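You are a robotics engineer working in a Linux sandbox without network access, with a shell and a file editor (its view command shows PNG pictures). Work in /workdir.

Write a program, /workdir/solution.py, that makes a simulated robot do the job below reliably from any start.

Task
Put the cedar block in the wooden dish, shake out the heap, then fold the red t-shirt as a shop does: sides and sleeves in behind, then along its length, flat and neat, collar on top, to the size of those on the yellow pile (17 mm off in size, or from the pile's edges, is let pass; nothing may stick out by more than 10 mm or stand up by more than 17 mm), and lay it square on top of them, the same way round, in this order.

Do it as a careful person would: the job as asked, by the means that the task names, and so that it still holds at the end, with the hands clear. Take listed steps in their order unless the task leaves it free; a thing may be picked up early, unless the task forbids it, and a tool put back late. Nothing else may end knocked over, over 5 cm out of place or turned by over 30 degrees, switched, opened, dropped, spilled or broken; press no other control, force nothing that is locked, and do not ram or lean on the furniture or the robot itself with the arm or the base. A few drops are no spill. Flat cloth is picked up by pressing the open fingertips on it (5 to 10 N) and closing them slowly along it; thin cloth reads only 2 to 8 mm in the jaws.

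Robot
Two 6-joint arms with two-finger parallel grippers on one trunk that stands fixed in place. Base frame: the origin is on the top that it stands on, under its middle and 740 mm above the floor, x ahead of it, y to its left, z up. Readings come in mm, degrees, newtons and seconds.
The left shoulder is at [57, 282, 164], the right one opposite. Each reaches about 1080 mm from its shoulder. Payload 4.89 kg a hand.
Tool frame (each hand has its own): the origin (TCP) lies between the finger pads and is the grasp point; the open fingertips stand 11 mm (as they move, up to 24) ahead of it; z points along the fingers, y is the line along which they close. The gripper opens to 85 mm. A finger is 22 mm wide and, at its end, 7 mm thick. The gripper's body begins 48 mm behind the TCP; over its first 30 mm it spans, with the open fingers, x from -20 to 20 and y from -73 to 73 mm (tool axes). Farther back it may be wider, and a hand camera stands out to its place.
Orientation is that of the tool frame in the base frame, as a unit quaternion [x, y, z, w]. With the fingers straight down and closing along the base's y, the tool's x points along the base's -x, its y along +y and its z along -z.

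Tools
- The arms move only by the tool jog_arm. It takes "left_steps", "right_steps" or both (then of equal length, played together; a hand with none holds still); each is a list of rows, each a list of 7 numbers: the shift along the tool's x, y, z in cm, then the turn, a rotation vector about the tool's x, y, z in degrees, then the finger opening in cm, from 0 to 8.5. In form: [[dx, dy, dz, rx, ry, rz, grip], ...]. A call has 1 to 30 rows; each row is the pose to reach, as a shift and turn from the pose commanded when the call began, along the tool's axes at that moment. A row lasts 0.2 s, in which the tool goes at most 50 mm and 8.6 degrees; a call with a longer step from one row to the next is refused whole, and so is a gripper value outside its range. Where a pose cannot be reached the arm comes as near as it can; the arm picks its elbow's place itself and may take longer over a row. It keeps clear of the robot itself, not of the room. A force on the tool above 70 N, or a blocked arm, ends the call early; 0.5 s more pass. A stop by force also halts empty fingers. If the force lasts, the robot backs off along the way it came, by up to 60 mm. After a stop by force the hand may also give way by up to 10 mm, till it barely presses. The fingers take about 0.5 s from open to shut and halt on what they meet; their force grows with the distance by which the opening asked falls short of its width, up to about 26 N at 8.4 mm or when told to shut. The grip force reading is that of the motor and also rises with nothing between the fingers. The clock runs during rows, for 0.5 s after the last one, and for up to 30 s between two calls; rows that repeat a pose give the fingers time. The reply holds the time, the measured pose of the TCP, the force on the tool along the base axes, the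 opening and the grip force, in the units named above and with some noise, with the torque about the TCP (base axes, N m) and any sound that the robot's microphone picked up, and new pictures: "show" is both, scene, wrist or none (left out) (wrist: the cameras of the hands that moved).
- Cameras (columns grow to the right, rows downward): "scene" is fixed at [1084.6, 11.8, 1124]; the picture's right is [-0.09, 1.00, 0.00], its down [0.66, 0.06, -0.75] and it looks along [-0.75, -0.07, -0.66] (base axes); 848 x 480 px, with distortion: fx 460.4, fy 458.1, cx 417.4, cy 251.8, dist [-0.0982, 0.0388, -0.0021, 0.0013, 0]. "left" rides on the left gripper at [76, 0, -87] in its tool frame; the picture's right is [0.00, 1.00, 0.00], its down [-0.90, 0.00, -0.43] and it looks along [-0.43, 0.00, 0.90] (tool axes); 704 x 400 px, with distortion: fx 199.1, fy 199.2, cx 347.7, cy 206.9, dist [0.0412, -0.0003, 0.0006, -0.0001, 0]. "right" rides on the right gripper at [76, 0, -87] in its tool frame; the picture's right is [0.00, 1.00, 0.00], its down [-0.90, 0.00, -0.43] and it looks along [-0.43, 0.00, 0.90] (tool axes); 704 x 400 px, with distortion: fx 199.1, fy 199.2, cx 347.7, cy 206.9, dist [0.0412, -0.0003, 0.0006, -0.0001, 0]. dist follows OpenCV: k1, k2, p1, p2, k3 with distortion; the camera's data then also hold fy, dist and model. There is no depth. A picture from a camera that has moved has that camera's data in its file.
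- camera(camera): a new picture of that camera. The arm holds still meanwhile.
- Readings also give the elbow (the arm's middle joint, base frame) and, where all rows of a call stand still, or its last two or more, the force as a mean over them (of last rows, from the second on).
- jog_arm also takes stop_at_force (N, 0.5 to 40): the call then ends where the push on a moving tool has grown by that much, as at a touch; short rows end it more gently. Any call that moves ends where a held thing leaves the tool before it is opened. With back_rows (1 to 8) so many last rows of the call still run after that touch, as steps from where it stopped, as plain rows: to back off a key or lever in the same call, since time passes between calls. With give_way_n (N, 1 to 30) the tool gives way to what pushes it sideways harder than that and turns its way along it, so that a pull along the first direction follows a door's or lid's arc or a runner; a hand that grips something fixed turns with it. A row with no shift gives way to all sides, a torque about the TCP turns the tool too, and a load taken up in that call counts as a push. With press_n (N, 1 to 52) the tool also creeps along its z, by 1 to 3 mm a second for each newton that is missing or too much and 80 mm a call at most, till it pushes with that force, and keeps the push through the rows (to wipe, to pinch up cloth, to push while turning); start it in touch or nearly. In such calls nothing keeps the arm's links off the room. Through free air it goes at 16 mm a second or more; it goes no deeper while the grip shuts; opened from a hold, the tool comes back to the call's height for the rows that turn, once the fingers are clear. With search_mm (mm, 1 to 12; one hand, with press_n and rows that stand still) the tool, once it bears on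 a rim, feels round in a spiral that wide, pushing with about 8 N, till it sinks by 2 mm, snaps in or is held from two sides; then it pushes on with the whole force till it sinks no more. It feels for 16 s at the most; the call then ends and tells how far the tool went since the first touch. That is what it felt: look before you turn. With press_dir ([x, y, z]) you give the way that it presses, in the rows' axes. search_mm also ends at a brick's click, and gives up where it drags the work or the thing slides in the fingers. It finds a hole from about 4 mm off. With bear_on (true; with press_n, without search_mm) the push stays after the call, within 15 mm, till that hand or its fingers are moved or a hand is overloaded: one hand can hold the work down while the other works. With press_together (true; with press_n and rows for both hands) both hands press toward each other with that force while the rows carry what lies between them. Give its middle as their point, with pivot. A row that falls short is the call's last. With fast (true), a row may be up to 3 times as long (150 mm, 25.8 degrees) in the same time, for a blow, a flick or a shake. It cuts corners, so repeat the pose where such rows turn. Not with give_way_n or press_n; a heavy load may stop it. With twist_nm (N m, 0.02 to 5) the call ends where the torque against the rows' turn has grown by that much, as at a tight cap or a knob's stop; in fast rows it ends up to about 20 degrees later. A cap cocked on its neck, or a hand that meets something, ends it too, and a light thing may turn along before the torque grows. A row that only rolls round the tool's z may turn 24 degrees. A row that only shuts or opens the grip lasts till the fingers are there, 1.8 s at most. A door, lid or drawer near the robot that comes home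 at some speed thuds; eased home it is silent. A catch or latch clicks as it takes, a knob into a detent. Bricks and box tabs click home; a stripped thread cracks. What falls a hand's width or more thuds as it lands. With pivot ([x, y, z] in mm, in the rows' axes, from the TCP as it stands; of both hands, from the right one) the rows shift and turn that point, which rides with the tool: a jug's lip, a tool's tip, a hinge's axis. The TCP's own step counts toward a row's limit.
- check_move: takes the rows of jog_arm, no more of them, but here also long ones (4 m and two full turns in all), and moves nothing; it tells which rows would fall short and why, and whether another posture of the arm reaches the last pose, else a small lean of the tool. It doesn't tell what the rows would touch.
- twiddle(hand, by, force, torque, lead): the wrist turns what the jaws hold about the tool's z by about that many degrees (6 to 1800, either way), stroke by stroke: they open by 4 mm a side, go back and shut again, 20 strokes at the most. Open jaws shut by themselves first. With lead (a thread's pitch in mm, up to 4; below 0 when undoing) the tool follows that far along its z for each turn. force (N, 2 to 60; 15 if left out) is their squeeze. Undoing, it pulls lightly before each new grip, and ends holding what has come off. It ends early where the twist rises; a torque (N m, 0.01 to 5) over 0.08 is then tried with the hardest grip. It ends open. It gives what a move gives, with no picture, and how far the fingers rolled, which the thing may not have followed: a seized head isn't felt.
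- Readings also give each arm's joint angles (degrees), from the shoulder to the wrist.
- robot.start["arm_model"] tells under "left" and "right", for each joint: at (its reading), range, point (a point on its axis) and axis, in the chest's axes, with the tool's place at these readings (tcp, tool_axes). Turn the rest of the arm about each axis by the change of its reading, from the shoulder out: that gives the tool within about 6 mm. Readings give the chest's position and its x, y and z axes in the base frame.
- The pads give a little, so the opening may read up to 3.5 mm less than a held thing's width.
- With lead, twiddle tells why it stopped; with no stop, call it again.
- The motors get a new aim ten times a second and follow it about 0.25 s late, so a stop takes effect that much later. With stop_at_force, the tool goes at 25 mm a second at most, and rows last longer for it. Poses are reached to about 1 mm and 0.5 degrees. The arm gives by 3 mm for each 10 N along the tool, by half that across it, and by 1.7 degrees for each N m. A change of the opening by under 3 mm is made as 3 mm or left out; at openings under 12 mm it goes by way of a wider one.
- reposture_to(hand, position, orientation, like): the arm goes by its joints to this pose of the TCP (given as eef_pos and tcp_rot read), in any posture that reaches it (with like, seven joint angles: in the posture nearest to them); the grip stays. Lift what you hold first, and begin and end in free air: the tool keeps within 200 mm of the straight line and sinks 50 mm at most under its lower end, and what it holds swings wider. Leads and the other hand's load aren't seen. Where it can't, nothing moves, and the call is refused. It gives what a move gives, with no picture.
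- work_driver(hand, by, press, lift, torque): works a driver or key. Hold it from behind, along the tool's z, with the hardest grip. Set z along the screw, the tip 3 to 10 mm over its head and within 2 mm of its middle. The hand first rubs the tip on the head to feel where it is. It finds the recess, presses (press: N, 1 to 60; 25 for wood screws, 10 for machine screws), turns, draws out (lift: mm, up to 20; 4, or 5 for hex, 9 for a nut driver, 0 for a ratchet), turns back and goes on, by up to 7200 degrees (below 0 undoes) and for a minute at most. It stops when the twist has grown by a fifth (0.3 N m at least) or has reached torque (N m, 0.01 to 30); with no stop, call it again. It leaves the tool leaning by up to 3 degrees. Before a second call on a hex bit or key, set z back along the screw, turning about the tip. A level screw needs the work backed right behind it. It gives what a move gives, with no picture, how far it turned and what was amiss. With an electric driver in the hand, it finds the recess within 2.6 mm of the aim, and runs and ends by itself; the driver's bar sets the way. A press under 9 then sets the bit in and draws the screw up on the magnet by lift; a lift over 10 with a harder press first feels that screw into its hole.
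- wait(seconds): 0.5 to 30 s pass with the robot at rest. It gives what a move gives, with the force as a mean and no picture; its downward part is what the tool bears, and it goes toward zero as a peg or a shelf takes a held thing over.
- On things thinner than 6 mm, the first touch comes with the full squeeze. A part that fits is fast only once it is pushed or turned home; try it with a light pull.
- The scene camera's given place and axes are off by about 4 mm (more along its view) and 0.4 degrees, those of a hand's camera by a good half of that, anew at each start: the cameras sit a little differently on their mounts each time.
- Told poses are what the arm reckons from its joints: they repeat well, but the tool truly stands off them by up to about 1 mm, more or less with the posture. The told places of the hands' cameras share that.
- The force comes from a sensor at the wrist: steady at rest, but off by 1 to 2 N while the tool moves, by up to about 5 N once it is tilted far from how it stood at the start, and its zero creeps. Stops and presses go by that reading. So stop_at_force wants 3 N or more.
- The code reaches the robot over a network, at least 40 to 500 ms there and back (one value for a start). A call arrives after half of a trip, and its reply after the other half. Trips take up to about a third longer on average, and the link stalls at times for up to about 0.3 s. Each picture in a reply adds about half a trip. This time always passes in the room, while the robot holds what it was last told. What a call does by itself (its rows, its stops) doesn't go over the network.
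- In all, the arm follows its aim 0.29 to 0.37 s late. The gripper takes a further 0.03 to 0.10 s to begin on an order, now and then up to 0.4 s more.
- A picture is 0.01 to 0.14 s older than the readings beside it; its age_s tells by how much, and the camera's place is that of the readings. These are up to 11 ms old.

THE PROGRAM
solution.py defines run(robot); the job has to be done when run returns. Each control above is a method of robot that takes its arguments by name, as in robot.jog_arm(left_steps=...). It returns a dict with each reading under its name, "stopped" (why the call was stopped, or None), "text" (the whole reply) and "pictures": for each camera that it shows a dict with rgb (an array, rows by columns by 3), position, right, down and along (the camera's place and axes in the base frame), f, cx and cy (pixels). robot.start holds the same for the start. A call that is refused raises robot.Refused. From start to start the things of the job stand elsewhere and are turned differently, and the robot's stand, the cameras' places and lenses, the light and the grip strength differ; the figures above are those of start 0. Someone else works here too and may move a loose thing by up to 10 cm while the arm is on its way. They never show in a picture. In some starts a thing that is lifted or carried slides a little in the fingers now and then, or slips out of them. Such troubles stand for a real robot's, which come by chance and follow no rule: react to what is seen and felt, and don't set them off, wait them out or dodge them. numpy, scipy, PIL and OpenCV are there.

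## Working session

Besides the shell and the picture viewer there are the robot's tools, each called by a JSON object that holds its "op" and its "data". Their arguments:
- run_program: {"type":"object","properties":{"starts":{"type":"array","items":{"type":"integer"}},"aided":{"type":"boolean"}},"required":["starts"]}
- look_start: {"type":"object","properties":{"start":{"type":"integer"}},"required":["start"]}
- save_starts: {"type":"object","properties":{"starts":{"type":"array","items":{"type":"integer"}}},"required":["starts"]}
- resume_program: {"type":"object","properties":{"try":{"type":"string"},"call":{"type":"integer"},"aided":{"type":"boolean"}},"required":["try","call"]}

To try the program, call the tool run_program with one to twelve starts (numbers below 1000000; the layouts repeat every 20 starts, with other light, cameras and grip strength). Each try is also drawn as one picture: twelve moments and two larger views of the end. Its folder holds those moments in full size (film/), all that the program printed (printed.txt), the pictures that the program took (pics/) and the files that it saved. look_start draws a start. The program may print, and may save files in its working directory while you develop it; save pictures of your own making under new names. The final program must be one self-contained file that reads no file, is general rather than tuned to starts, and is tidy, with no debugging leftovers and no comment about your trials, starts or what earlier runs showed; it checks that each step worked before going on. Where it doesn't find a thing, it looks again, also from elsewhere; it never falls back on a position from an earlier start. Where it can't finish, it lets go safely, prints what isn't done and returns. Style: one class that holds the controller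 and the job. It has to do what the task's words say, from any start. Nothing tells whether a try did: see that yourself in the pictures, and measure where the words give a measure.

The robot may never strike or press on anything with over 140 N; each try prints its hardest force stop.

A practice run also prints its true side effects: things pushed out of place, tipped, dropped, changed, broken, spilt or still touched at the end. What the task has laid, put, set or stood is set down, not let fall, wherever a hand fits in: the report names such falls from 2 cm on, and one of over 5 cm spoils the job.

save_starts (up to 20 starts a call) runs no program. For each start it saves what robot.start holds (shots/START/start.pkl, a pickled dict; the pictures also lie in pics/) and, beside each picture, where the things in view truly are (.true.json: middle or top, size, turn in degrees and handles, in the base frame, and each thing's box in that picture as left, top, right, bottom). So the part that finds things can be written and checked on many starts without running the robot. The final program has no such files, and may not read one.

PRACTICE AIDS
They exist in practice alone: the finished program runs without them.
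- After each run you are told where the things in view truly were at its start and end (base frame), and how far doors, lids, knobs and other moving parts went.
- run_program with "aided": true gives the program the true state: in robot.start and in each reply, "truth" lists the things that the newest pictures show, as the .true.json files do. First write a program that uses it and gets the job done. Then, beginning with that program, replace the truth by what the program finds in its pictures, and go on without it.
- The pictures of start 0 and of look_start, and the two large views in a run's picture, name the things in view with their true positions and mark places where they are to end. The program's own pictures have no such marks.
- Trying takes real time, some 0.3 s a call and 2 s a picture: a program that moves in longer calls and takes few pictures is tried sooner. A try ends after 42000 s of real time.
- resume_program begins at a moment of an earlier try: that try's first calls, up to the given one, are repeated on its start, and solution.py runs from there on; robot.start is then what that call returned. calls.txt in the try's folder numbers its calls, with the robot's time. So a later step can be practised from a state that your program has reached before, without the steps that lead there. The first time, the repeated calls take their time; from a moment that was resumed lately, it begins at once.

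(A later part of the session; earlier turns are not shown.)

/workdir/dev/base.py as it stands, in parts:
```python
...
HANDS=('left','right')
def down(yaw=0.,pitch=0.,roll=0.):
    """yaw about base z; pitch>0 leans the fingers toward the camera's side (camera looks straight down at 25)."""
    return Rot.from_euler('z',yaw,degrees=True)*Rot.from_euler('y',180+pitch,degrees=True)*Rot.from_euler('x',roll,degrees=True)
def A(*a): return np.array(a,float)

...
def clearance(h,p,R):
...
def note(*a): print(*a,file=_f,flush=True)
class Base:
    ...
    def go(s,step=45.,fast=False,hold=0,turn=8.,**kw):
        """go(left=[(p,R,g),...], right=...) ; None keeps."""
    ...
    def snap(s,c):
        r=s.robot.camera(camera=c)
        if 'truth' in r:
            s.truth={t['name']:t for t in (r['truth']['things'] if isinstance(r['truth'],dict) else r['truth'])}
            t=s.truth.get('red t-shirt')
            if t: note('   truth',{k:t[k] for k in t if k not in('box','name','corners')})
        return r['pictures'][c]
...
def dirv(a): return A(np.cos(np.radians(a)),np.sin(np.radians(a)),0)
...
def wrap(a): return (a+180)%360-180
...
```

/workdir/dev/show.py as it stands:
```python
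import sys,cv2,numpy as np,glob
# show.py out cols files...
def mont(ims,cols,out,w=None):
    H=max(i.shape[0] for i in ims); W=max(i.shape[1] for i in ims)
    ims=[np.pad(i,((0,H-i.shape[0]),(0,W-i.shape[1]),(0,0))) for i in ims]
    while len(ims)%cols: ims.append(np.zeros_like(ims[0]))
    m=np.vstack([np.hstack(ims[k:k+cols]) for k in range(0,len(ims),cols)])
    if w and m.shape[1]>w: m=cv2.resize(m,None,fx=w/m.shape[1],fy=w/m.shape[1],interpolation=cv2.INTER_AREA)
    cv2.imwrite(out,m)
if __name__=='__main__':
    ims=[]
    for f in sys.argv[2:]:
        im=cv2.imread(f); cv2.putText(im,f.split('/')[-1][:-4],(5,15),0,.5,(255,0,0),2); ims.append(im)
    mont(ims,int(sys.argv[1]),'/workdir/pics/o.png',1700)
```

View /workdir/pics/o.png

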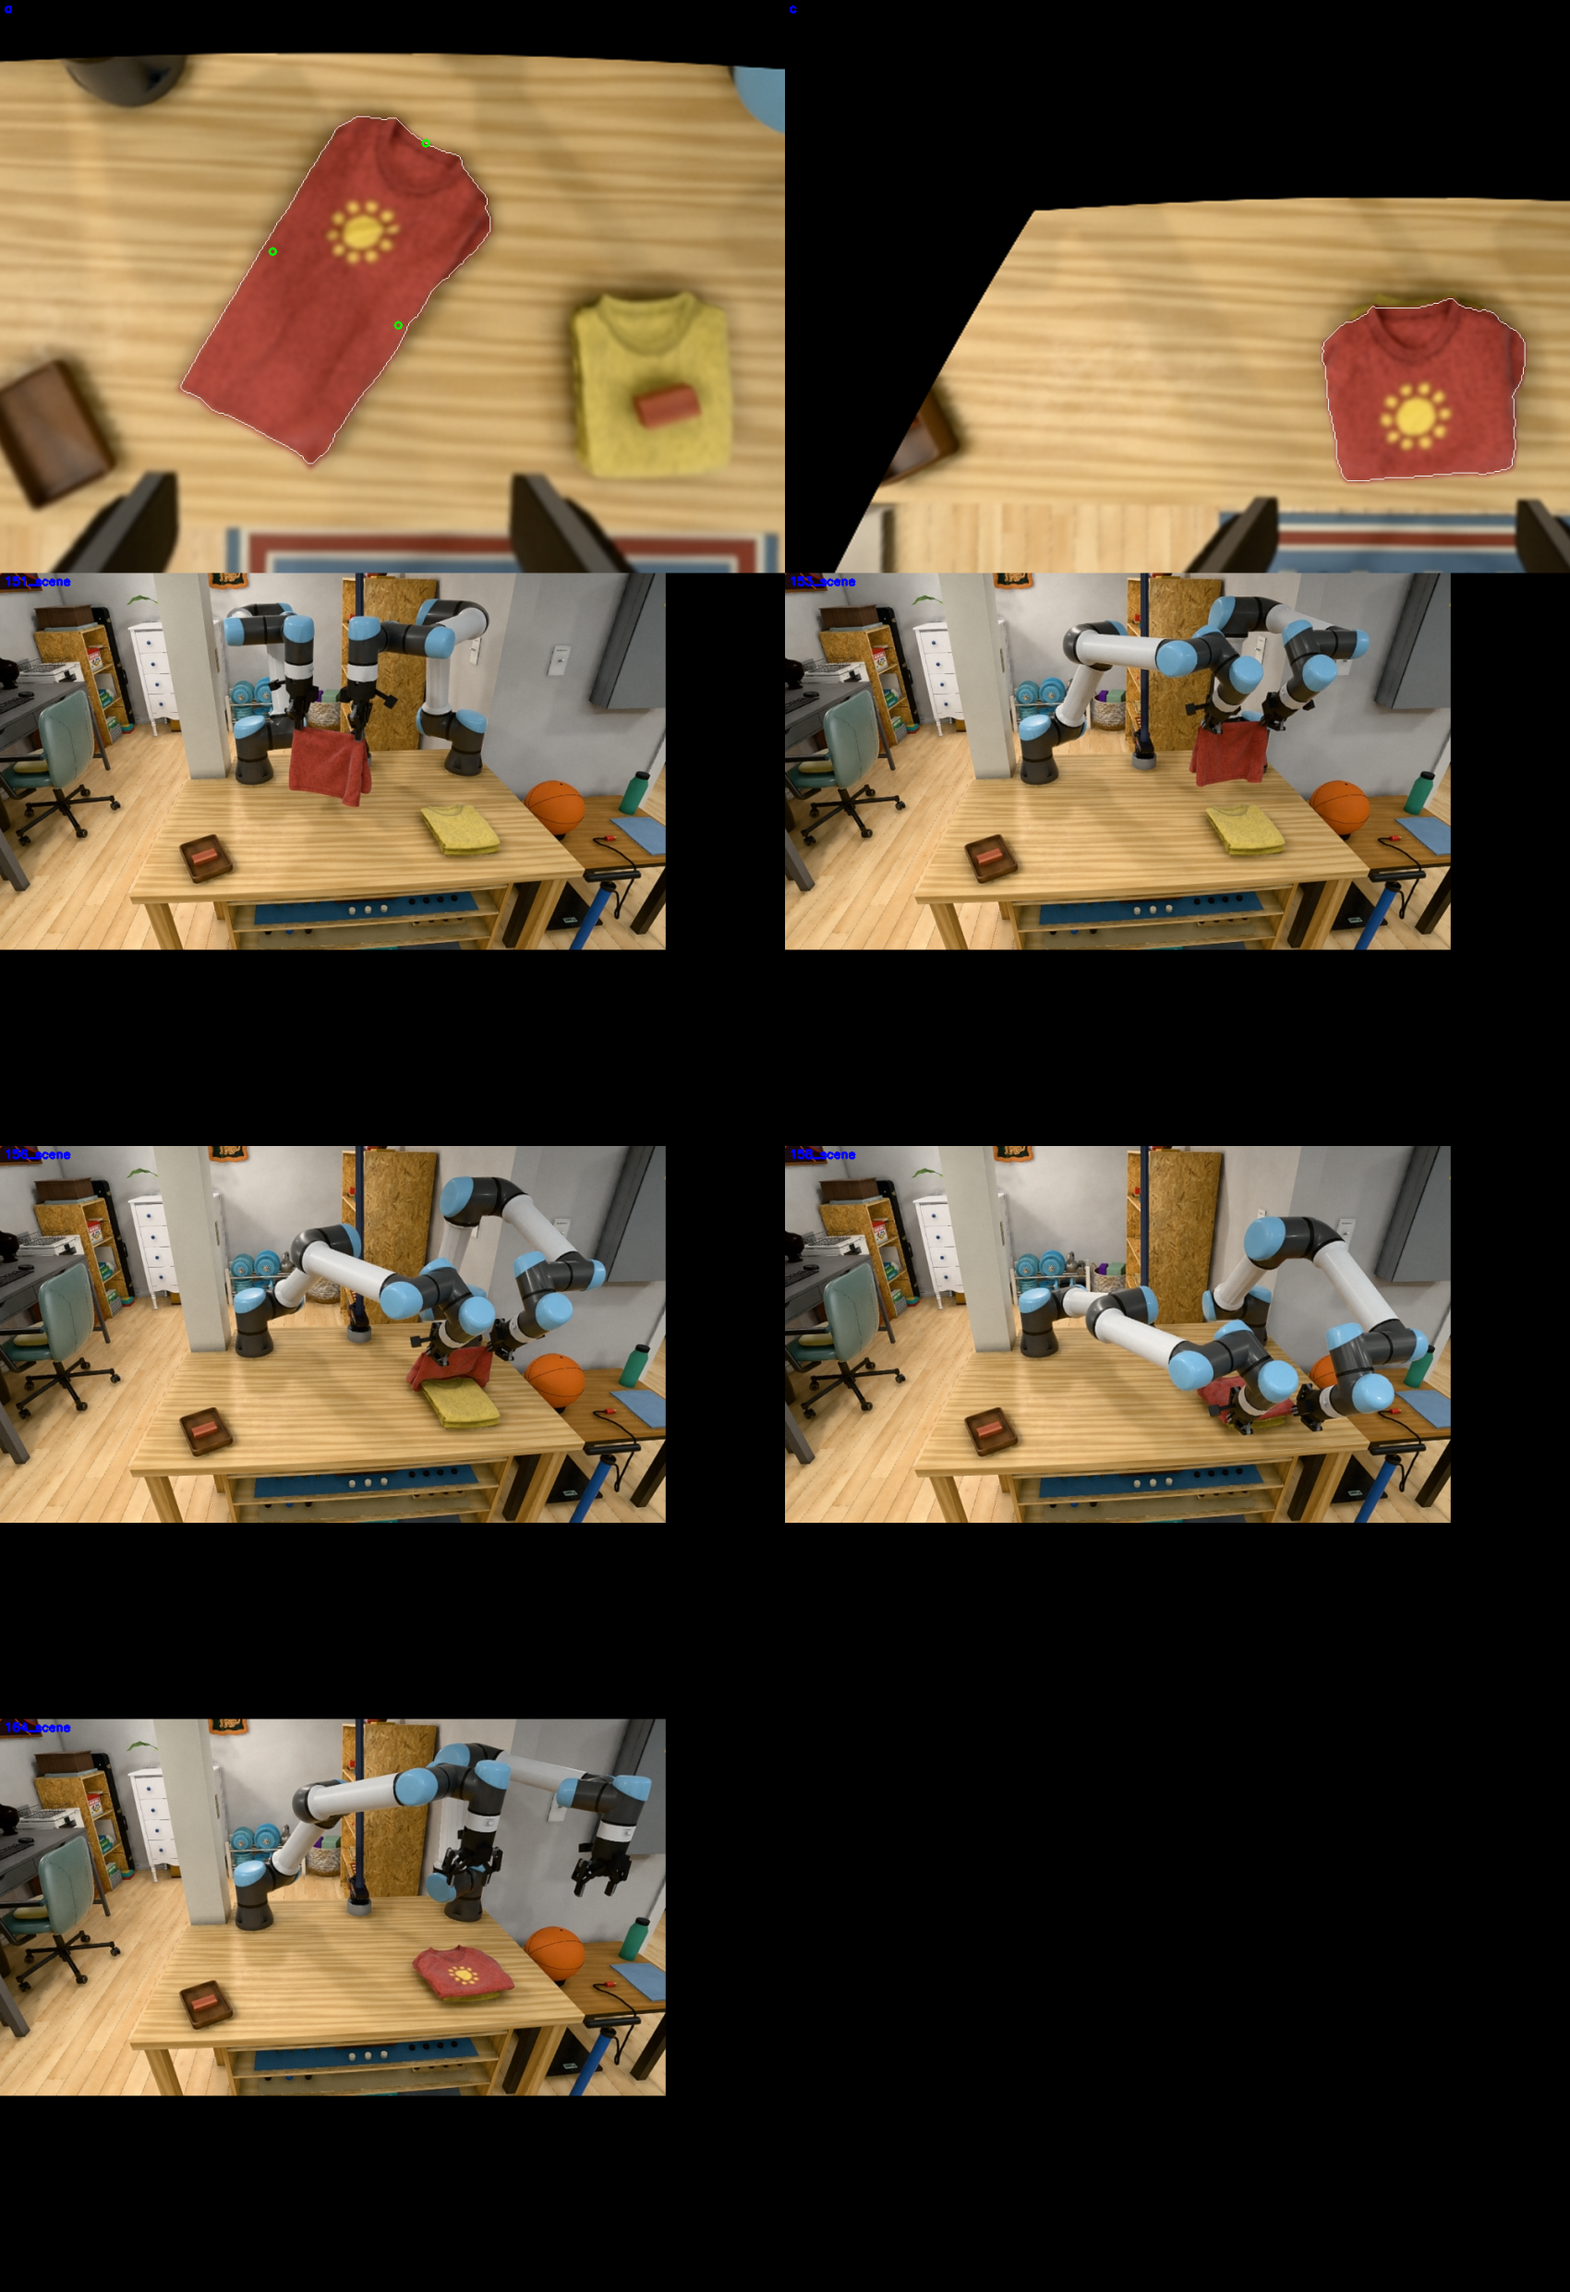

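```bash
cd /workdir; ls runs/00[6-9]*/pics | tr '\n' ' '; python3 dev/show.py 4 $(ls runs/006_start5/pics/*.png runs/007_start5/pics/*.png runs/008_start5/pics/*.png runs/009_start5/pics/*.png | grep -v 000_ | head -36); sed -n '/^def run/,$p' runs/006_start5/solution.py;  sed -n '/^def run/,$p' runs/007_start5/solution.py; sed -n '/^def run/,$p' runs/008_start5/solution.py
```

```text
runs/006_start0/pics: 000_left.json 000_left.png 000_right.json 000_right.png 000_scene.json 000_scene.png 001_scene.json 001_scene.png 005_right.json 005_right.png 011_right.json 011_right.png 014_scene.json 014_scene.png 017_left.json 017_left.png 020_left.json 020_left.png 023_scene.json 023_scene.png 029_scene.json 029_scene.png 032_scene.json 032_scene.png  runs/006_start2/pics: 000_left.json 000_left.png 000_right.json 000_right.png 000_scene.json 000_scene.png 001_scene.json 001_scene.png 005_right.json 005_right.png 011_right.json 011_right.png 013_scene.json 013_scene.png 016_left.json 016_left.png 019_left.json 019_left.png 021_scene.json 021_scene.png 026_scene.json 026_scene.png 029_scene.json 029_scene.png  runs/006_start5/pics: 000_left.json 000_left.png 000_right.json 000_right.png 000_scene.json 000_scene.png 001_scene.json 001_scene.png 005_right.json 005_right.png 010_right.json 010_right.png 012_scene.json 012_scene.png 015_left.json 015_left.png 018_left.json 018_left.png 021_scene.json 021_scene.png 023_scene.json 023_scene.png 025_scene.json 025_scene.png  runs/007_start5/pics: 027_scene.json 027_scene.png 029_scene.json 029_scene.png 036_scene.json 036_scene.png 040_scene.json 040_scene.png 042_scene.json 042_scene.png 044_right.json 044_right.png  runs/008_start5/pics: 048_right.json 048_right.png 056_scene.json 056_scene.png 057_scene.json 057_scene.png 059_scene.json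 059_scene.png 064_right.json 064_right.png  runs/009_start5/pics: 067_right.json 067_right.png 069_right.json 069_right.png 071_right.json 071_right.png 075_right.json 075_right.png 077_right.json 077_right.png 081_right.json 081_right.png 083_right.json 083_right.png 087_right.json 087_right.png 089_right.json 089_right.png 093_right.json 093_right.png def run(robot):
    s=Base(robot)
    var={488:0,524:1,492:2}[int(robot.start['left_eef_pos'][0])]
    K=s.shirt(); c=K[5]; p=K[3][:2]+(c-K[3])[:2]/np.linalg.norm((c-K[3])[:2])*12
    s.go(left=[(A(580,500,380),down(10)),(A(380,830,300),down(40))])
    R=down(60); w=[50,50,70][var]
    s.go(right=[(A(400,0,300),down(60,0)),(A(*p,160),R,w)]); s.snap('right')
    s.go(right=(A(*p,ext(w)+25),)); s.log('above')
    s.go(right=(A(*p,ext(w)-5),),step=5,stop_at_force=4); s.log('touch')
    if var==0:
        z=s.pos('right')[2]-ext(w)-1
        s.play({'right':[(A(*p,z+ext(g)),R,g) for g in (50,40,30,20,10,0)]})
    else:
        q=s.cmd['right'][0]
        s.play({'right':[(q,R,g) for g in [w]+list(np.linspace(w,0,8))]},press_n=7)
    s.log('closed'); s.snap('right'); print(time.time()-s.t0)
    s.go(right=[(A(*p,150),),(A(300,40,400),),(A(400,-50,600),down(45))],hold=3); s.log('up')
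    K=s.shirt()
    if K[3][2]<400: return
    Rl=down(-60,-45); t=K[2]; z=Rl.apply([0,0,1])
    s.go(left=[(A(580,500,380),down(0)),(A(450,200,300),down(-60,-20)),(t-z*130,Rl)]); s.log('look'); K=s.shirt('left'); t=K[2]
    s.go(left=(t+z*5,)); s.go(left=(None,None,0)); s.log('closed'); s.snap('left'); print(time.time()-s.t0)
    s.go(left=[(A(400,130,300),down(-30,-20)),(A(520,130,480),down(0,0))],right=[(A(420,-150,560),down(30)),(A(520,-290,480),down(0))],hold=2); s.log('spread'); s.shirt()
    for k in range(4):
        s.go(right=(s.cmd['right'][0]+[0,-20,0],),left=()); s.log('stretch')
        if s.last['right_ft_force'][1]-s.last['left_ft_force'][1]>5: break
    s.shirt(); print(time.time()-s.t0)
    yl,yr=s.cmd['left'][0][1],s.cmd['right'][0][1]
    s.go(left=[(A(600,yl,440),),(A(330,yl,60),)],right=[(A(600,yr,440),),(A(330,yr,60),)]); s.log('laid'); s.shirt()
    print(time.time()-s.t0)
def run(robot):
    s=Base(robot)
    s.go(left=[(None,None,50),(None,None,50),(A(380,140,150),)])
    K=s.shirt()
    p=K[0][:2]+[-12,0]
    pinch(s,{'left':(p,-90)})
    s.go(left=[(A(*p,100),),(A(480,40,420),down(0))],right=[(A(340,-300,120),),(A(480,-200,420),down(0))],hold=2); s.shirt()
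    stretch(s); s.shirt()
    yl,yr=s.cmd['left'][0][1],s.cmd['right'][0][1]
    s.go(left=[(A(560,yl,400),),(A(280,yl,50),)],right=[(A(560,yr,400),),(A(280,yr,50),)]); s.log('laid'); s.shirt()
    s.go(left=[(None,None,50),(None,None,50),(A(400,150,250),down(0))],right=[(None,None,50),(None,None,50),(A(440,-80,330),down(0,25))]); s.shirt('right')
    print(time.time()-s.t0)
def run(robot):
    s=Base(robot)
    s.go(left=(A(560,100,200),down(0)),right=(A(320,0,200),down(0)))
    pinch(s,{'left':((520,72),0),'right':((318,25),0)},w=44)
    s.go(left=[(A(520,60,150),),(A(520,40,440),down(70))],right=[(A(318,10,150),),(A(480,-200,440),down(70))],hold=2); s.shirt()
    stretch(s,2); s.shirt()
    yl,yr=s.cmd['left'][0][1],s.cmd['right'][0][1]; d=(yl-yr)/2; yl,yr=-130+d,-130-d
    s.go(left=[(A(620,yl,420),down(90)),(A(220,yl,30),)],right=[(A(620,yr,420),down(90)),(A(220,yr,30),)]); s.log('laid'); s.shirt()
    s.go(left=(A(200,yl,26),None,30),right=(A(200,yr,26),None,30),hold=1)
    s.go(left=(A(170,yl,40),),right=(A(170,yr,40),),step=15)
    s.go(left=[(A(250,yl+50,200),),(A(520,300,300),down(0),85)],right=[(A(330,yr,200),),(A(450,-130,380),down(0,6),85)]); s.shirt('right')
    print(time.time()-s.t0)
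```

View /workdir/pics/o.png

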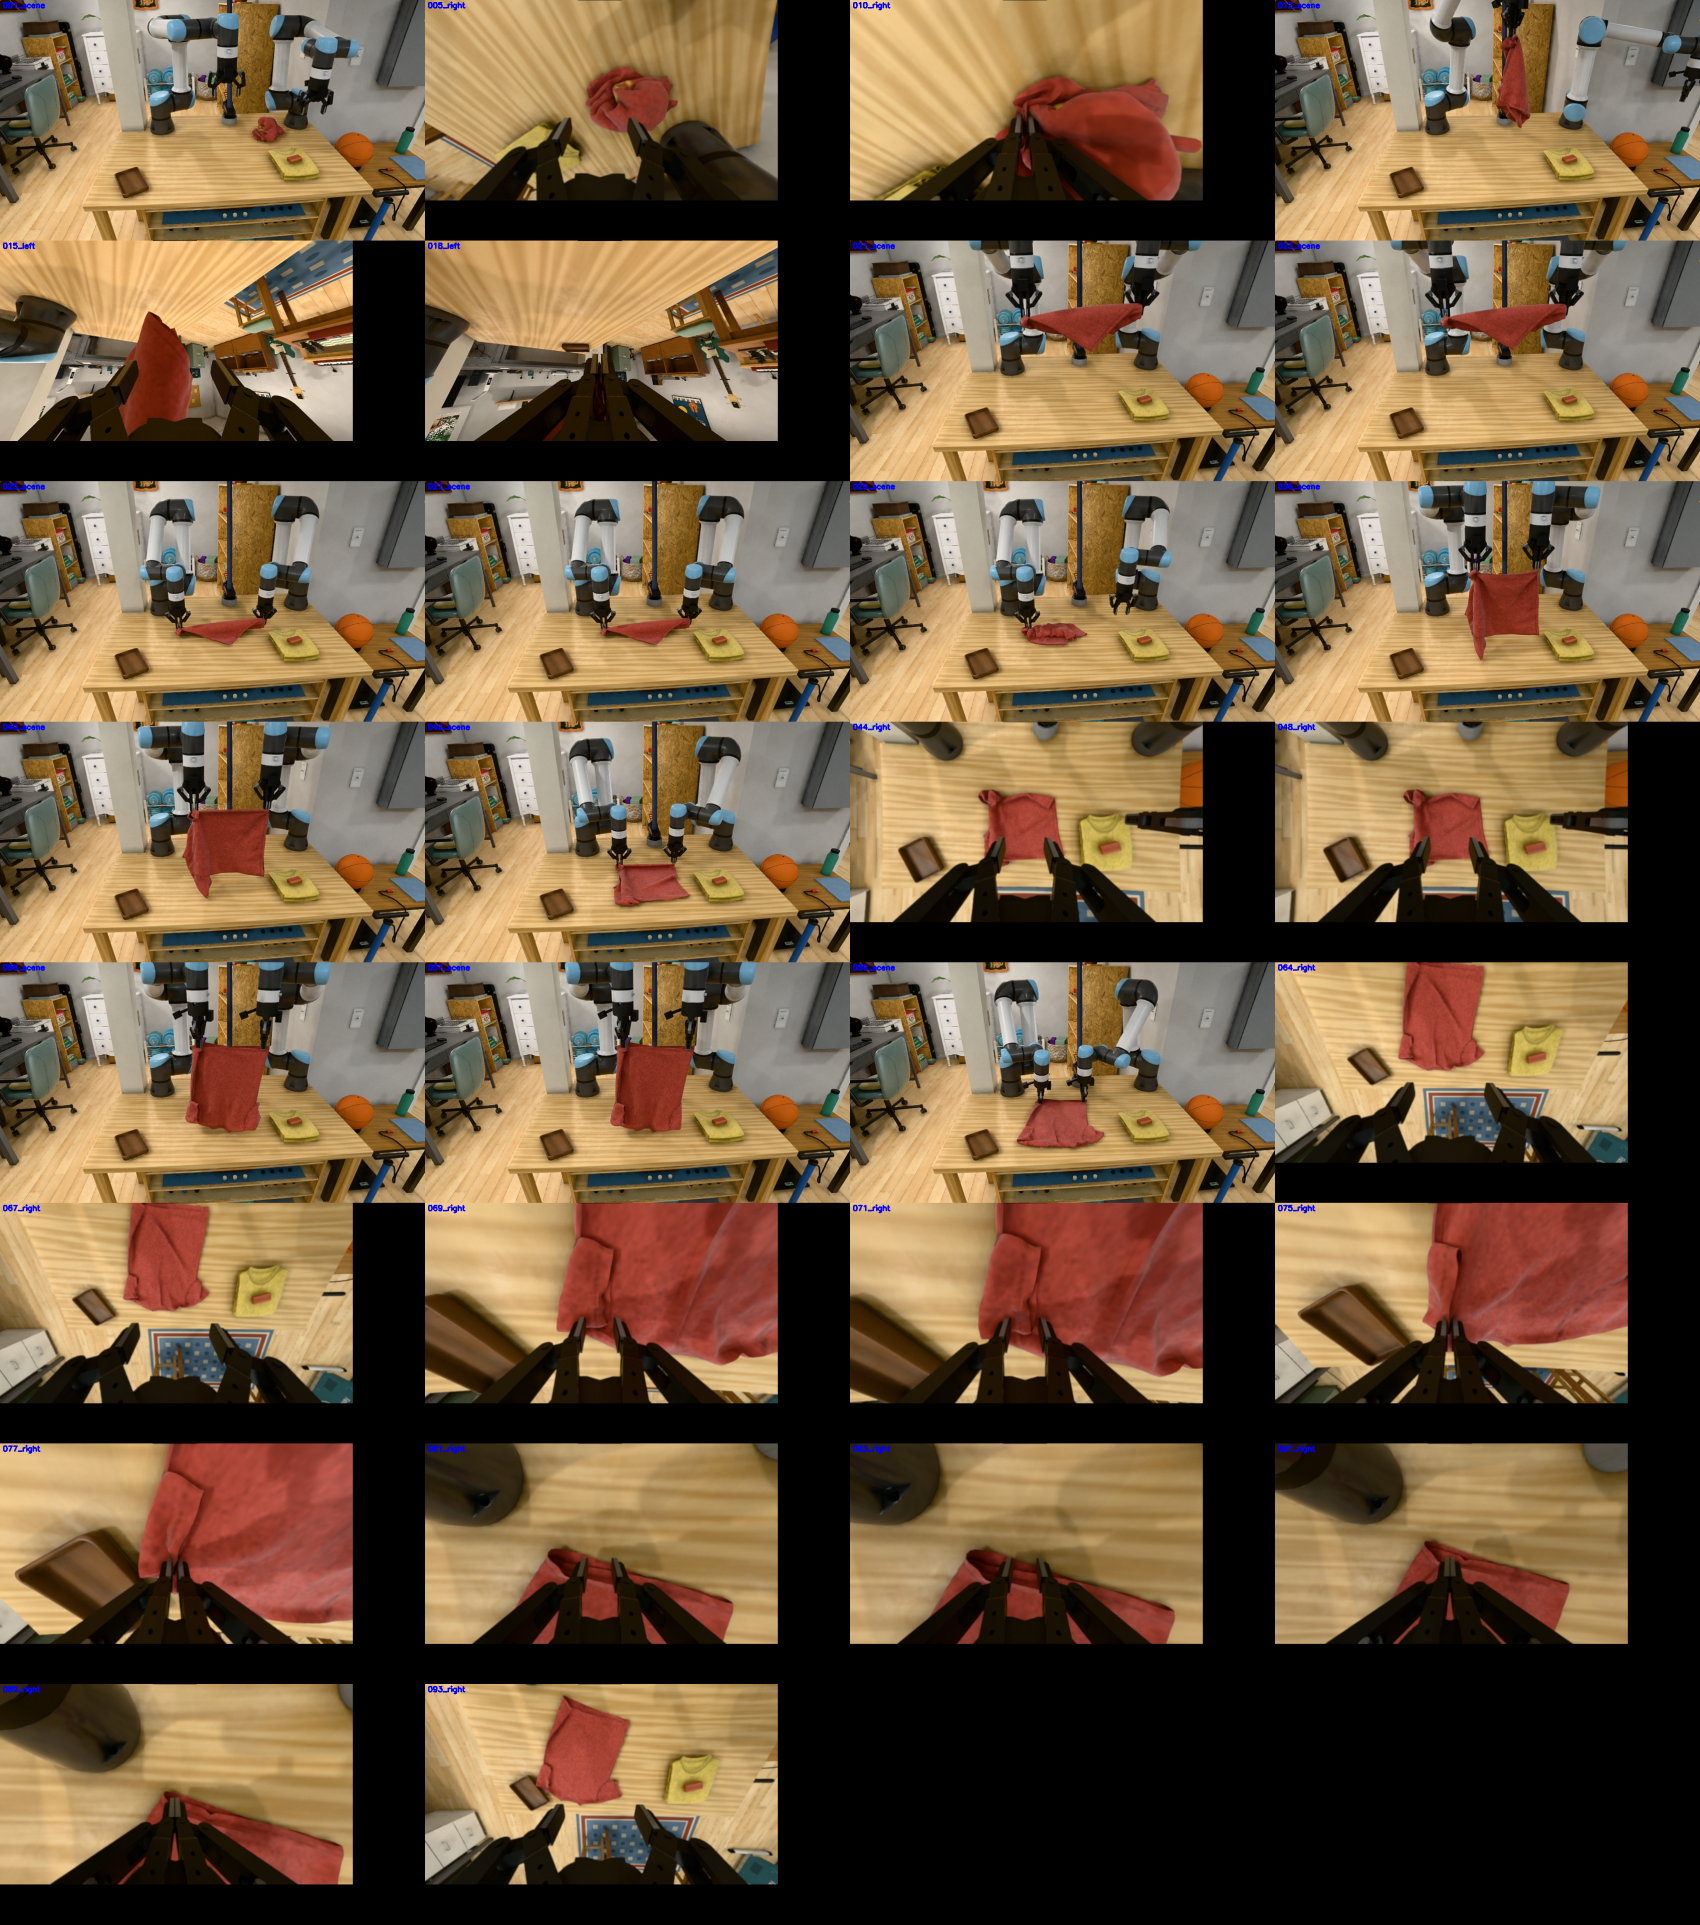

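```bash
cd /workdir; cat > dev/e1.py <<'E'
import pickle
def run(robot):
    s=Base(robot); rng=np.random.default_rng(int(abs(robot.start['left_eef_pos'][0])*10)); shots={}
    def shot(n,h): c=s.snap(h); shots[n]=dict(c); shots[n]['truth']=s.truth
    s.snap('scene'); tr=dict(s.truth)
    s.go(right=(A(430,-300,480),down(0,6),85),left=(A(520,260,430),down(0,8),85)); shot('R1','right'); shot('L1','left')
    s.go(right=(A(540,-160,480),down(0,6)),left=(A(480,260,430),down(0,38))); shot('R2','right'); shot('L2','left')
    s.go(right=(A(380,-120,480),down(0,6)),left=(A(560,330,330),down(0,15))); shot('R3','right'); shot('L3','left')
    pickle.dump(shots,open('shots.pkl','wb'))
    s.go(right=(A(450,-200,250),down(0)),left=(A(480,200,250),down(0)))
    out=[]
    for k in range(40):
        c=A(rng.uniform(200,520),rng.uniform(-280,120),0); a=90+rng.uniform(-125,125); z=rng.choice([60,60,250,450]); d=dirv(a)
        mode=rng.integers(3); tilt=rng.choice([0,0,0,30])
        yl,yr=[(a+180,a),(a-90,a-90),(a+90,a+90)][mode]; yl,yr=wrap(yl),wrap(yr)
        Q=Rot.from_rotvec(d*np.radians(tilt)); paths={}
        ws=np.linspace(420,60,25)
        for h,sg,y in (('left',1,yl),('right',-1,yr)):
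            p0,R0=s.cmd[h]; P=[c+d*sg*w/2+A(0,0,z) for w in ws]; R=Q*down(y)
            paths[h]=[(p,R) for p in P]
        if min(clearance(h,*paths[h][i])[0] for h in HANDS for i in(0,12,24))<0: continue
        arg={h+'_steps':[[*map(float,s.cmd[h][1].inv().apply(q-s.cmd[h][0])/10),*map(float,(s.cmd[h][1].inv()*R).as_rotvec(degrees=True)),3.] for q,R in paths[h]] for h in HANDS}
        try: r=robot.check_move(**arg); t=r['text']; keys=list(r)
        except robot.Refused as e: t='REF '+str(e); keys=[]
        note(k,c.round(),round(a),z,mode,tilt,keys if k<3 else '',t[:500]); out.append(({h:[(p,R.as_quat()) for p,R in paths[h]] for h in HANDS},t))
    pickle.dump(out,open('cm.pkl','wb'))
    print(round(time.time()-s.t0))
E
cat dev/base.py dev/vis.py dev/e1.py > solution.py
```

```text
(no output)
```

{"op": "run_program", "data": {"starts": [0,1,3,6,7,8,10,13,14,15,18,19], "aided": true}}

```text
start 0: the program ran to its end; ended at 24 s after 31 calls; force stops 0; side effects: none; picture: runs/013_start0/film.png
truly, at the start (base frame, mm): cedar block middle [489.0, 259.0, 51.0], turned 94.0 degrees; wooden dish top [442.0, -495.0, 5.0], turned 85.0 degrees; red t-shirt middle [159.0, 197.0, 31.0], its own corners (two of the hem, then the upper outer ends) [[227.0, 200.0, 2.0], [169.0, 195.0, 2.0], [124.0, 295.0, 1.0], [214.0, 123.0, 1.0]], the middle of its top edge [59.0, 205.0, 2.0], 20% lying open; folded child t-shirt middle [471.0, 262.0, 31.0], turned 80.0 degrees; folded child t-shirt middle [474.0, 265.0, 10.0], turned 78.0 degrees
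truly, at the end (base frame, mm): cedar block middle [489.0, 259.0, 51.0], turned 94.0 degrees; wooden dish top [442.0, -495.0, 5.0], turned 85.0 degrees; red t-shirt middle [159.0, 197.0, 31.0], its own corners (two of the hem, then the upper outer ends) [[227.0, 200.0, 2.0], [169.0, 195.0, 2.0], [124.0, 295.0, 1.0], [214.0, 123.0, 1.0]], the middle of its top edge [59.0, 205.0, 2.0], 20% lying open; folded child t-shirt middle [471.0, 262.0, 31.0], turned 80.0 degrees; folded child t-shirt middle [474.0, 265.0, 10.0], turned 78.0 degrees; wooden dish middle [442.0, -495.0, 12.0], turned 85.0 degrees
31

start 1: the program ran to its end; ended at 10 s after 29 calls; force stops 0; side effects: none; picture: runs/013_start1/film.png
truly, at the start (base frame, mm): cedar block middle [435.0, 156.0, 51.0], turned 109.0 degrees; wooden dish top [473.0, -518.0, 5.0], turned 71.0 degrees; red t-shirt middle [134.0, 201.0, 31.0], its own corners (two of the hem, then the upper outer ends) [[201.0, 194.0, 2.0], [142.0, 198.0, 2.0], [113.0, 303.0, 1.0], [178.0, 120.0, 1.0]], the middle of its top edge [35.0, 224.0, 2.0], 21% lying open; folded child t-shirt middle [417.0, 155.0, 31.0], turned 95.0 degrees; folded child t-shirt middle [419.0, 158.0, 10.0], turned 93.0 degrees
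truly, at the end (base frame, mm): cedar block middle [435.0, 156.0, 51.0], turned 109.0 degrees; wooden dish top [473.0, -518.0, 5.0], turned 71.0 degrees; red t-shirt middle [134.0, 201.0, 31.0], its own corners (two of the hem, then the upper outer ends) [[201.0, 194.0, 2.0], [142.0, 198.0, 2.0], [113.0, 303.0, 1.0], [178.0, 120.0, 1.0]], the middle of its top edge [35.0, 224.0, 2.0], 21% lying open; folded child t-shirt middle [417.0, 155.0, 31.0], turned 95.0 degrees; folded child t-shirt middle [419.0, 158.0, 10.0], turned 93.0 degrees; wooden dish middle [473.0, -518.0, 12.0], turned 71.0 degrees
20

start 3: the program ran to its end; ended at 21 s after 28 calls; force stops 0; side effects: none; picture: runs/013_start3/film.png
truly, at the start (base frame, mm): cedar block middle [481.0, 276.0, 51.0], turned 115.0 degrees; wooden dish top [519.0, -486.0, 5.0], turned 82.0 degrees; red t-shirt middle [130.0, 210.0, 31.0], its own corners (two of the hem, then the upper outer ends) [[195.0, 226.0, 2.0], [139.0, 210.0, 1.0], [75.0, 299.0, 1.0], [198.0, 149.0, 1.0]], the middle of its top edge [29.0, 198.0, 2.0], 20% lying open; folded child t-shirt middle [464.0, 272.0, 31.0], turned 100.0 degrees; folded child t-shirt middle [466.0, 276.0, 10.0], turned 99.0 degrees; wooden dish middle [519.0, -486.0, 12.0], turned 82.0 degrees
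truly, at the end (base frame, mm): cedar block middle [481.0, 276.0, 51.0], turned 115.0 degrees; wooden dish top [519.0, -486.0, 5.0], turned 82.0 degrees; red t-shirt middle [130.0, 210.0, 31.0], its own corners (two of the hem, then the upper outer ends) [[195.0, 226.0, 2.0], [139.0, 210.0, 1.0], [75.0, 299.0, 1.0], [198.0, 149.0, 1.0]], the middle of its top edge [29.0, 198.0, 2.0], 20% lying open; folded child t-shirt middle [464.0, 272.0, 31.0], turned 100.0 degrees; folded child t-shirt middle [466.0, 276.0, 10.0], turned 99.0 degrees; wooden dish middle [519.0, -486.0, 12.0], turned 82.0 degrees
33

start 6: the program ran to its end; ended at 10 s after 24 calls; force stops 0; side effects: none; picture: runs/013_start6/film.png
truly, at the start (base frame, mm): cedar block middle [311.0, 221.0, 51.0], turned 138.0 degrees; wooden dish top [325.0, -501.0, 5.0], turned 101.0 degrees; red t-shirt middle [-25.0, 161.0, 31.0], its own corners (two of the hem, then the upper outer ends) [[41.0, 147.0, 2.0], [-17.0, 156.0, 2.0], [-37.0, 264.0, 1.0], [11.0, 75.0, 1.0]], the middle of its top edge [-121.0, 192.0, 2.0], 20% lying open; folded child t-shirt middle [296.0, 211.0, 31.0], turned 123.0 degrees
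truly, at the end (base frame, mm): cedar block middle [311.0, 221.0, 51.0], turned 138.0 degrees; wooden dish top [325.0, -501.0, 5.0], turned 101.0 degrees; red t-shirt middle [-25.0, 161.0, 31.0], its own corners (two of the hem, then the upper outer ends) [[41.0, 147.0, 2.0], [-17.0, 156.0, 2.0], [-37.0, 264.0, 1.0], [11.0, 75.0, 1.0]], the middle of its top edge [-121.0, 192.0, 2.0], 20% lying open; folded child t-shirt middle [296.0, 211.0, 31.0], turned 123.0 degrees; folded child t-shirt middle [297.0, 215.0, 10.0], turned 122.0 degrees; wooden dish middle [325.0, -501.0, 12.0], turned 101.0 degrees
18

start 7: the program ran to its end; ended at 13 s after 27 calls; force stops 0; side effects: none; picture: runs/013_start7/film.png
truly, at the start (base frame, mm): cedar block middle [492.0, 178.0, 51.0], turned 104.0 degrees; wooden dish top [492.0, -519.0, 5.0], turned 110.0 degrees; red t-shirt middle [185.0, 87.0, 31.0], its own corners (two of the hem, then the upper outer ends) [[252.0, 96.0, 2.0], [195.0, 86.0, 1.0], [141.0, 181.0, 1.0], [247.0, 18.0, 1.0]], the middle of its top edge [84.0, 86.0, 2.0], 20% lying open; folded child t-shirt middle [474.0, 178.0, 31.0], turned 89.0 degrees; folded child t-shirt middle [476.0, 181.0, 10.0], turned 88.0 degrees; wooden dish middle [492.0, -519.0, 12.0], turned 110.0 degrees
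truly, at the end (base frame, mm): cedar block middle [492.0, 178.0, 51.0], turned 104.0 degrees; wooden dish top [492.0, -519.0, 5.0], turned 110.0 degrees; red t-shirt middle [185.0, 87.0, 31.0], its own corners (two of the hem, then the upper outer ends) [[252.0, 96.0, 2.0], [195.0, 86.0, 1.0], [141.0, 181.0, 1.0], [247.0, 18.0, 1.0]], the middle of its top edge [84.0, 86.0, 2.0], 20% lying open; folded child t-shirt middle [474.0, 178.0, 31.0], turned 89.0 degrees; folded child t-shirt middle [476.0, 181.0, 10.0], turned 88.0 degrees; wooden dish middle [492.0, -519.0, 12.0], turned 110.0 degrees
22

start 8: the program ran to its end; ended at 12 s after 34 calls; force stops 0; side effects: none; picture: runs/013_start8/film.png
truly, at the start (base frame, mm): cedar block middle [466.0, 214.0, 51.0], turned 74.0 degrees; wooden dish top [479.0, -528.0, 5.0], turned 89.0 degrees; red t-shirt middle [102.0, 175.0, 31.0], its own corners (two of the hem, then the upper outer ends) [[168.0, 162.0, 2.0], [110.0, 171.0, 2.0], [90.0, 277.0, 1.0], [139.0, 90.0, 1.0]], the middle of its top edge [5.0, 205.0, 2.0], 21% lying open; folded child t-shirt middle [450.0, 224.0, 31.0], turned 60.0 degrees; folded child t-shirt middle [454.0, 225.0, 10.0], turned 58.0 degrees
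truly, at the end (base frame, mm): cedar block middle [466.0, 214.0, 51.0], turned 74.0 degrees; wooden dish top [479.0, -528.0, 5.0], turned 89.0 degrees; red t-shirt middle [102.0, 175.0, 31.0], its own corners (two of the hem, then the upper outer ends) [[168.0, 162.0, 2.0], [110.0, 171.0, 2.0], [90.0, 277.0, 1.0], [139.0, 90.0, 1.0]], the middle of its top edge [5.0, 205.0, 2.0], 21% lying open; folded child t-shirt middle [450.0, 224.0, 31.0], turned 60.0 degrees; folded child t-shirt middle [454.0, 225.0, 10.0], turned 58.0 degrees; wooden dish middle [479.0, -528.0, 12.0], turned 89.0 degrees
21

start 10: the program ran to its end; ended at 23 s after 38 calls; force stops 0; side effects: none; picture: runs/013_start10/film.png
truly, at the start (base frame, mm): cedar block middle [319.0, 327.0, 51.0], turned 126.0 degrees; wooden dish top [280.0, -494.0, 5.0], turned 74.0 degrees; red t-shirt middle [6.0, 150.0, 31.0], its own corners (two of the hem, then the upper outer ends) [[73.0, 158.0, 2.0], [15.0, 149.0, 1.0], [-37.0, 244.0, 1.0], [67.0, 80.0, 1.0]], the middle of its top edge [-95.0, 150.0, 2.0], 20% lying open; folded child t-shirt middle [302.0, 320.0, 31.0], turned 111.0 degrees; folded child t-shirt middle [304.0, 324.0, 10.0], turned 110.0 degrees
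truly, at the end (base frame, mm): cedar block middle [319.0, 327.0, 51.0], turned 126.0 degrees; wooden dish top [280.0, -494.0, 5.0], turned 74.0 degrees; red t-shirt middle [6.0, 150.0, 31.0], its own corners (two of the hem, then the upper outer ends) [[73.0, 158.0, 2.0], [15.0, 149.0, 1.0], [-37.0, 244.0, 1.0], [67.0, 80.0, 1.0]], the middle of its top edge [-95.0, 150.0, 2.0], 20% lying open; folded child t-shirt middle [302.0, 320.0, 31.0], turned 111.0 degrees; folded child t-shirt middle [304.0, 324.0, 10.0], turned 110.0 degrees; wooden dish middle [280.0, -494.0, 12.0], turned 74.0 degrees
33

start 13: the program ran to its end; ended at 17 s after 23 calls; force stops 0; side effects: none; picture: runs/013_start13/film.png
truly, at the start (base frame, mm): cedar block middle [462.0, 146.0, 51.0], turned 87.0 degrees; wooden dish top [455.0, -487.0, 5.0], turned 126.0 degrees; red t-shirt middle [178.0, 212.0, 31.0], its own corners (two of the hem, then the upper outer ends) [[243.0, 229.0, 2.0], [187.0, 212.0, 2.0], [123.0, 300.0, 1.0], [247.0, 151.0, 1.0]], the middle of its top edge [78.0, 199.0, 2.0], 20% lying open; folded child t-shirt middle [445.0, 151.0, 31.0], turned 73.0 degrees; folded child t-shirt middle [449.0, 153.0, 10.0], turned 71.0 degrees; wooden dish middle [455.0, -487.0, 12.0], turned 126.0 degrees
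truly, at the end (base frame, mm): cedar block middle [462.0, 146.0, 51.0], turned 87.0 degrees; wooden dish top [455.0, -487.0, 5.0], turned 126.0 degrees; red t-shirt middle [178.0, 212.0, 31.0], its own corners (two of the hem, then the upper outer ends) [[243.0, 229.0, 2.0], [187.0, 212.0, 2.0], [123.0, 300.0, 1.0], [247.0, 151.0, 1.0]], the middle of its top edge [78.0, 199.0, 2.0], 20% lying open; folded child t-shirt middle [445.0, 151.0, 31.0], turned 73.0 degrees; folded child t-shirt middle [449.0, 153.0, 10.0], turned 71.0 degrees; wooden dish middle [455.0, -487.0, 12.0], turned 126.0 degrees
24

start 14: the program ran to its end; ended at 11 s after 32 calls; force stops 0; side effects: none; picture: runs/013_start14/film.png
truly, at the start (base frame, mm): cedar block middle [330.0, 275.0, 51.0], turned 95.0 degrees; wooden dish top [363.0, -505.0, 5.0], turned 120.0 degrees; red t-shirt middle [6.0, 198.0, 31.0], its own corners (two of the hem, then the upper outer ends) [[74.0, 194.0, 2.0], [15.0, 195.0, 2.0], [-19.0, 299.0, 1.0], [54.0, 119.0, 1.0]], the middle of its top edge [-93.0, 216.0, 2.0], 21% lying open; folded child t-shirt middle [312.0, 278.0, 31.0], turned 81.0 degrees; folded child t-shirt middle [315.0, 280.0, 10.0], turned 80.0 degrees
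truly, at the end (base frame, mm): cedar block middle [330.0, 275.0, 51.0], turned 95.0 degrees; wooden dish top [363.0, -505.0, 5.0], turned 120.0 degrees; red t-shirt middle [6.0, 198.0, 31.0], its own corners (two of the hem, then the upper outer ends) [[74.0, 194.0, 2.0], [15.0, 195.0, 2.0], [-19.0, 299.0, 1.0], [54.0, 119.0, 1.0]], the middle of its top edge [-93.0, 216.0, 2.0], 21% lying open; folded child t-shirt middle [312.0, 278.0, 31.0], turned 81.0 degrees; folded child t-shirt middle [315.0, 280.0, 10.0], turned 80.0 degrees; wooden dish middle [363.0, -505.0, 12.0], turned 120.0 degrees
18

start 15: the program ran to its end; ended at 14 s after 28 calls; force stops 0; side effects: none; picture: runs/013_start15/film.png
truly, at the start (base frame, mm): cedar block middle [348.0, 203.0, 51.0], turned 112.0 degrees; wooden dish top [403.0, -534.0, 5.0], turned 90.0 degrees; red t-shirt middle [7.0, 197.0, 31.0], its own corners (two of the hem, then the upper outer ends) [[71.0, 220.0, 2.0], [17.0, 198.0, 1.0], [-54.0, 280.0, 1.0], [82.0, 142.0, 1.0]], the middle of its top edge [-92.0, 175.0, 2.0], 21% lying open; folded child t-shirt middle [331.0, 200.0, 31.0], turned 98.0 degrees; folded child t-shirt middle [333.0, 204.0, 10.0], turned 96.0 degrees
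truly, at the end (base frame, mm): cedar block middle [348.0, 203.0, 51.0], turned 112.0 degrees; wooden dish top [403.0, -534.0, 5.0], turned 90.0 degrees; red t-shirt middle [7.0, 197.0, 31.0], its own corners (two of the hem, then the upper outer ends) [[71.0, 220.0, 2.0], [17.0, 198.0, 1.0], [-54.0, 280.0, 1.0], [82.0, 142.0, 1.0]], the middle of its top edge [-92.0, 175.0, 2.0], 21% lying open; folded child t-shirt middle [331.0, 200.0, 31.0], turned 98.0 degrees; folded child t-shirt middle [333.0, 204.0, 10.0], turned 96.0 degrees; wooden dish middle [403.0, -534.0, 12.0], turned 90.0 degrees
20

start 18: the program ran to its end; ended at 16 s after 29 calls; force stops 0; side effects: none; picture: runs/013_start18/film.png
truly, at the start (base frame, mm): cedar block middle [450.0, 311.0, 51.0], turned 132.0 degrees; wooden dish top [458.0, -494.0, 5.0], turned 84.0 degrees; red t-shirt middle [167.0, 200.0, 31.0], its own corners (two of the hem, then the upper outer ends) [[233.0, 187.0, 2.0], [175.0, 196.0, 2.0], [155.0, 302.0, 1.0], [203.0, 115.0, 1.0]], the middle of its top edge [71.0, 230.0, 2.0], 20% lying open; folded child t-shirt middle [434.0, 303.0, 31.0], turned 118.0 degrees; folded child t-shirt middle [435.0, 307.0, 10.0], turned 116.0 degrees; wooden dish middle [458.0, -494.0, 12.0], turned 84.0 degrees
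truly, at the end (base frame, mm): cedar block middle [450.0, 311.0, 51.0], turned 132.0 degrees; wooden dish top [458.0, -494.0, 5.0], turned 84.0 degrees; red t-shirt middle [167.0, 200.0, 31.0], its own corners (two of the hem, then the upper outer ends) [[233.0, 187.0, 2.0], [175.0, 196.0, 2.0], [155.0, 302.0, 1.0], [203.0, 115.0, 1.0]], the middle of its top edge [71.0, 230.0, 2.0], 20% lying open; folded child t-shirt middle [434.0, 303.0, 31.0], turned 118.0 degrees; folded child t-shirt middle [435.0, 307.0, 10.0], turned 116.0 degrees; wooden dish middle [458.0, -494.0, 12.0], turned 84.0 degrees
24

start 19: the program ran to its end; ended at 9 s after 29 calls; force stops 0; side effects: none; picture: runs/013_start19/film.png
truly, at the start (base frame, mm): cedar block middle [414.0, 117.0, 51.0], turned 111.0 degrees; wooden dish top [433.0, -483.0, 5.0], turned 68.0 degrees; red t-shirt middle [50.0, 160.0, 31.0], its own corners (two of the hem, then the upper outer ends) [[117.0, 165.0, 2.0], [59.0, 158.0, 2.0], [12.0, 256.0, 1.0], [107.0, 88.0, 1.0]], the middle of its top edge [-51.0, 165.0, 2.0], 21% lying open; folded child t-shirt middle [396.0, 114.0, 31.0], turned 97.0 degrees; folded child t-shirt middle [399.0, 118.0, 10.0], turned 95.0 degrees; wooden dish middle [433.0, -483.0, 12.0], turned 68.0 degrees
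truly, at the end (base frame, mm): cedar block middle [414.0, 117.0, 51.0], turned 111.0 degrees; wooden dish top [433.0, -483.0, 5.0], turned 68.0 degrees; red t-shirt middle [50.0, 160.0, 31.0], its own corners (two of the hem, then the upper outer ends) [[117.0, 165.0, 2.0], [59.0, 158.0, 2.0], [12.0, 256.0, 1.0], [107.0, 88.0, 1.0]], the middle of its top edge [-51.0, 165.0, 2.0], 21% lying open; folded child t-shirt middle [396.0, 114.0, 31.0], turned 97.0 degrees; folded child t-shirt middle [399.0, 118.0, 10.0], turned 95.0 degrees; wooden dish middle [433.0, -483.0, 12.0], turned 68.0 degrees
18
```

```bash
cd /workdir; cat runs/013_start0/log.txt | grep -v truth | cut -c1-420 | head -40
```

```text
right hand would fall short: row 1, 2, 3, 20, 21 (row 1: the arm would meet the robot's body; short by 17.0 mm and 3.0 degrees; another posture of the arm reaches the last pose)
3 [510. -12.   0.] 123 60 1 0  left hand would fall short: row 24, 25 (row 24: the arm would meet the other arm; short by 8.0 mm and 0.0 degrees; another posture of the arm reaches the last pose)
right hand would fall short: row 25 (row 25: the arm would meet the other arm; short by 8.0 mm and 0.0 degrees; another posture of the arm reaches the last pose)
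4 [ 421. -197.    0.] 35 60 0 0  left hand would fall short: row 24, 25 (row 24: the arm would meet the other arm; short by 8.0 mm and 0.0 degrees; no clear posture reaches the last pose from here; it does with the tool turned by [-5.0, -30.0, 0.0] degrees about the base axes)
right hand would fall short: row 25 (row 25: the arm would meet the other arm; short by 7.0 mm and 0.0 degrees; another posture of the arm reaches the last pose)
6 [431.  93.   0.] 11 60 2 30  left hand would fall short: row 22 (row 22: the arm would meet the other arm; short by 5.0 mm and 0.0 degrees; another posture of the arm reaches the last pose)
7 [ 467. -208.    0.] 5 60 1 0  every row is in reach
8 [409. 115.   0.] 181 60 2 0  left hand would fall short: row 21 (row 21: the arm would meet the other arm; short by 4.0 mm and 0.0 degrees; another posture of the arm reaches the last pose)
9 [442. -68.   0.] 152 60 0 0  every row is in reach
12 [414. -37.   0.] 119 60 0 0  left hand would fall short: row 24, 25 (row 24: the arm would meet the other arm; short by 7.0 mm and 0.0 degrees; another posture of the arm reaches the last pose)
right hand would fall short: row 25 (row 25: the arm would meet the other arm; short by 7.0 mm and 0.0 degrees; another posture of the arm reaches the last pose)
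13 [509. -27.   0.] 95 450 0 30  left hand would fall short: row 24 (row 24: the arm would meet the other arm; short by 5.0 mm and 0.0 degrees; another posture of the arm reaches the last pose)
14 [ 430. -138.    0.] 163 250 0 0  every row is in reach
17 [ 397. -148.    0.] 135 60 2 0  every row is in reach
19 [508. -49.   0.] 79 60 0 30  left hand would fall short: row 24 (row 24: the arm would meet the other arm; short by 5.0 mm and 0.0 degrees; another posture of the arm reaches the last pose)
22 [506.  90.   0.] 12 60 0 0  left hand would fall short: row 20, 21 (row 20: the arm would meet the other arm; short by 8.0 mm and 0.0 degrees; another posture of the arm reaches the last pose)
right hand would fall short: row 19, 20 (row 19: the arm would meet the other arm; short by 7.0 mm and 0.0 degrees; no clear posture reaches the last pose from here; it does with the tool turned by [-3.0, 15.0, 0.0] degrees about the base axes)
26 [ 230. -228.    0.] 178 60 0 0  left hand would fall short: row 1 (row 1: the arm would meet the other arm; short by 116.0 mm and 0.0 degrees; another posture of the arm reaches the last pose)
right hand would fall short: row 1 (row 1: the arm would meet the other arm; short by 34.0 mm and 31.0 degrees; another posture of the arm reaches the last pose)
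29 [ 508. -221.    0.] 165 250 0 30  left hand would fall short: row 20, 21, 22 (row 20: the arm would meet the other arm; short by 7.0 mm and 0.0 degrees; another posture of the arm reaches the last pose)
right hand would fall short: row 21, 22 (row 21: the arm would meet the other arm; short by 7.0 mm and 0.0 degrees; another posture of the arm reaches the last pose)
30 [298. -14.   0.] 83 60 2 0  left hand would fall short: row 1, 2, 3, 4, 5, 6, 7, 8, 9, 10, 11, 12, 13, 14, 15, 16, 17, 18, 19, 20, 21, 22, 23, 24, 25 (row 1: joint 6 at its end (1 is at the shoulder); short by 20.0 mm and 14.0 degrees; another posture of the arm reaches the last pose)
34 [404.   9.   0.] 92 60 1 0  left hand would fall short: row 24, 25 (row 24: the arm would meet the other arm; short by 7.0 mm and 0.0 degrees; another posture of the arm reaches the last pose)
right hand would fall short: row 25 (row 25: the arm would meet the other arm; short by 7.0 mm and 0.0 degrees; another posture of the arm reaches the last pose)
36 [ 297. -149.    0.] 119 60 1 0  left hand would fall short: row 24, 25 (row 24: the arm would meet the other arm; short by 7.0 mm and 0.0 degrees; another posture of the arm reaches the last pose)
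right hand would fall short: row 25 (row 25: the arm would meet the other arm; short by 7.0 mm and 0.0 degrees; another posture of the arm reaches the last pose)
39 [ 344. -231.    0.] 78 60 0 30  left hand would fall short: row 24, 25 (row 24: the arm would meet the other arm; short by 6.0 mm and 0.0 degrees; no clear posture reaches the last pose from here)
right hand would fall short: row 25 (row 25: the arm would meet the other arm; short by 7.0 mm and 0.0 degrees; another posture of the arm reaches the last pose)
```

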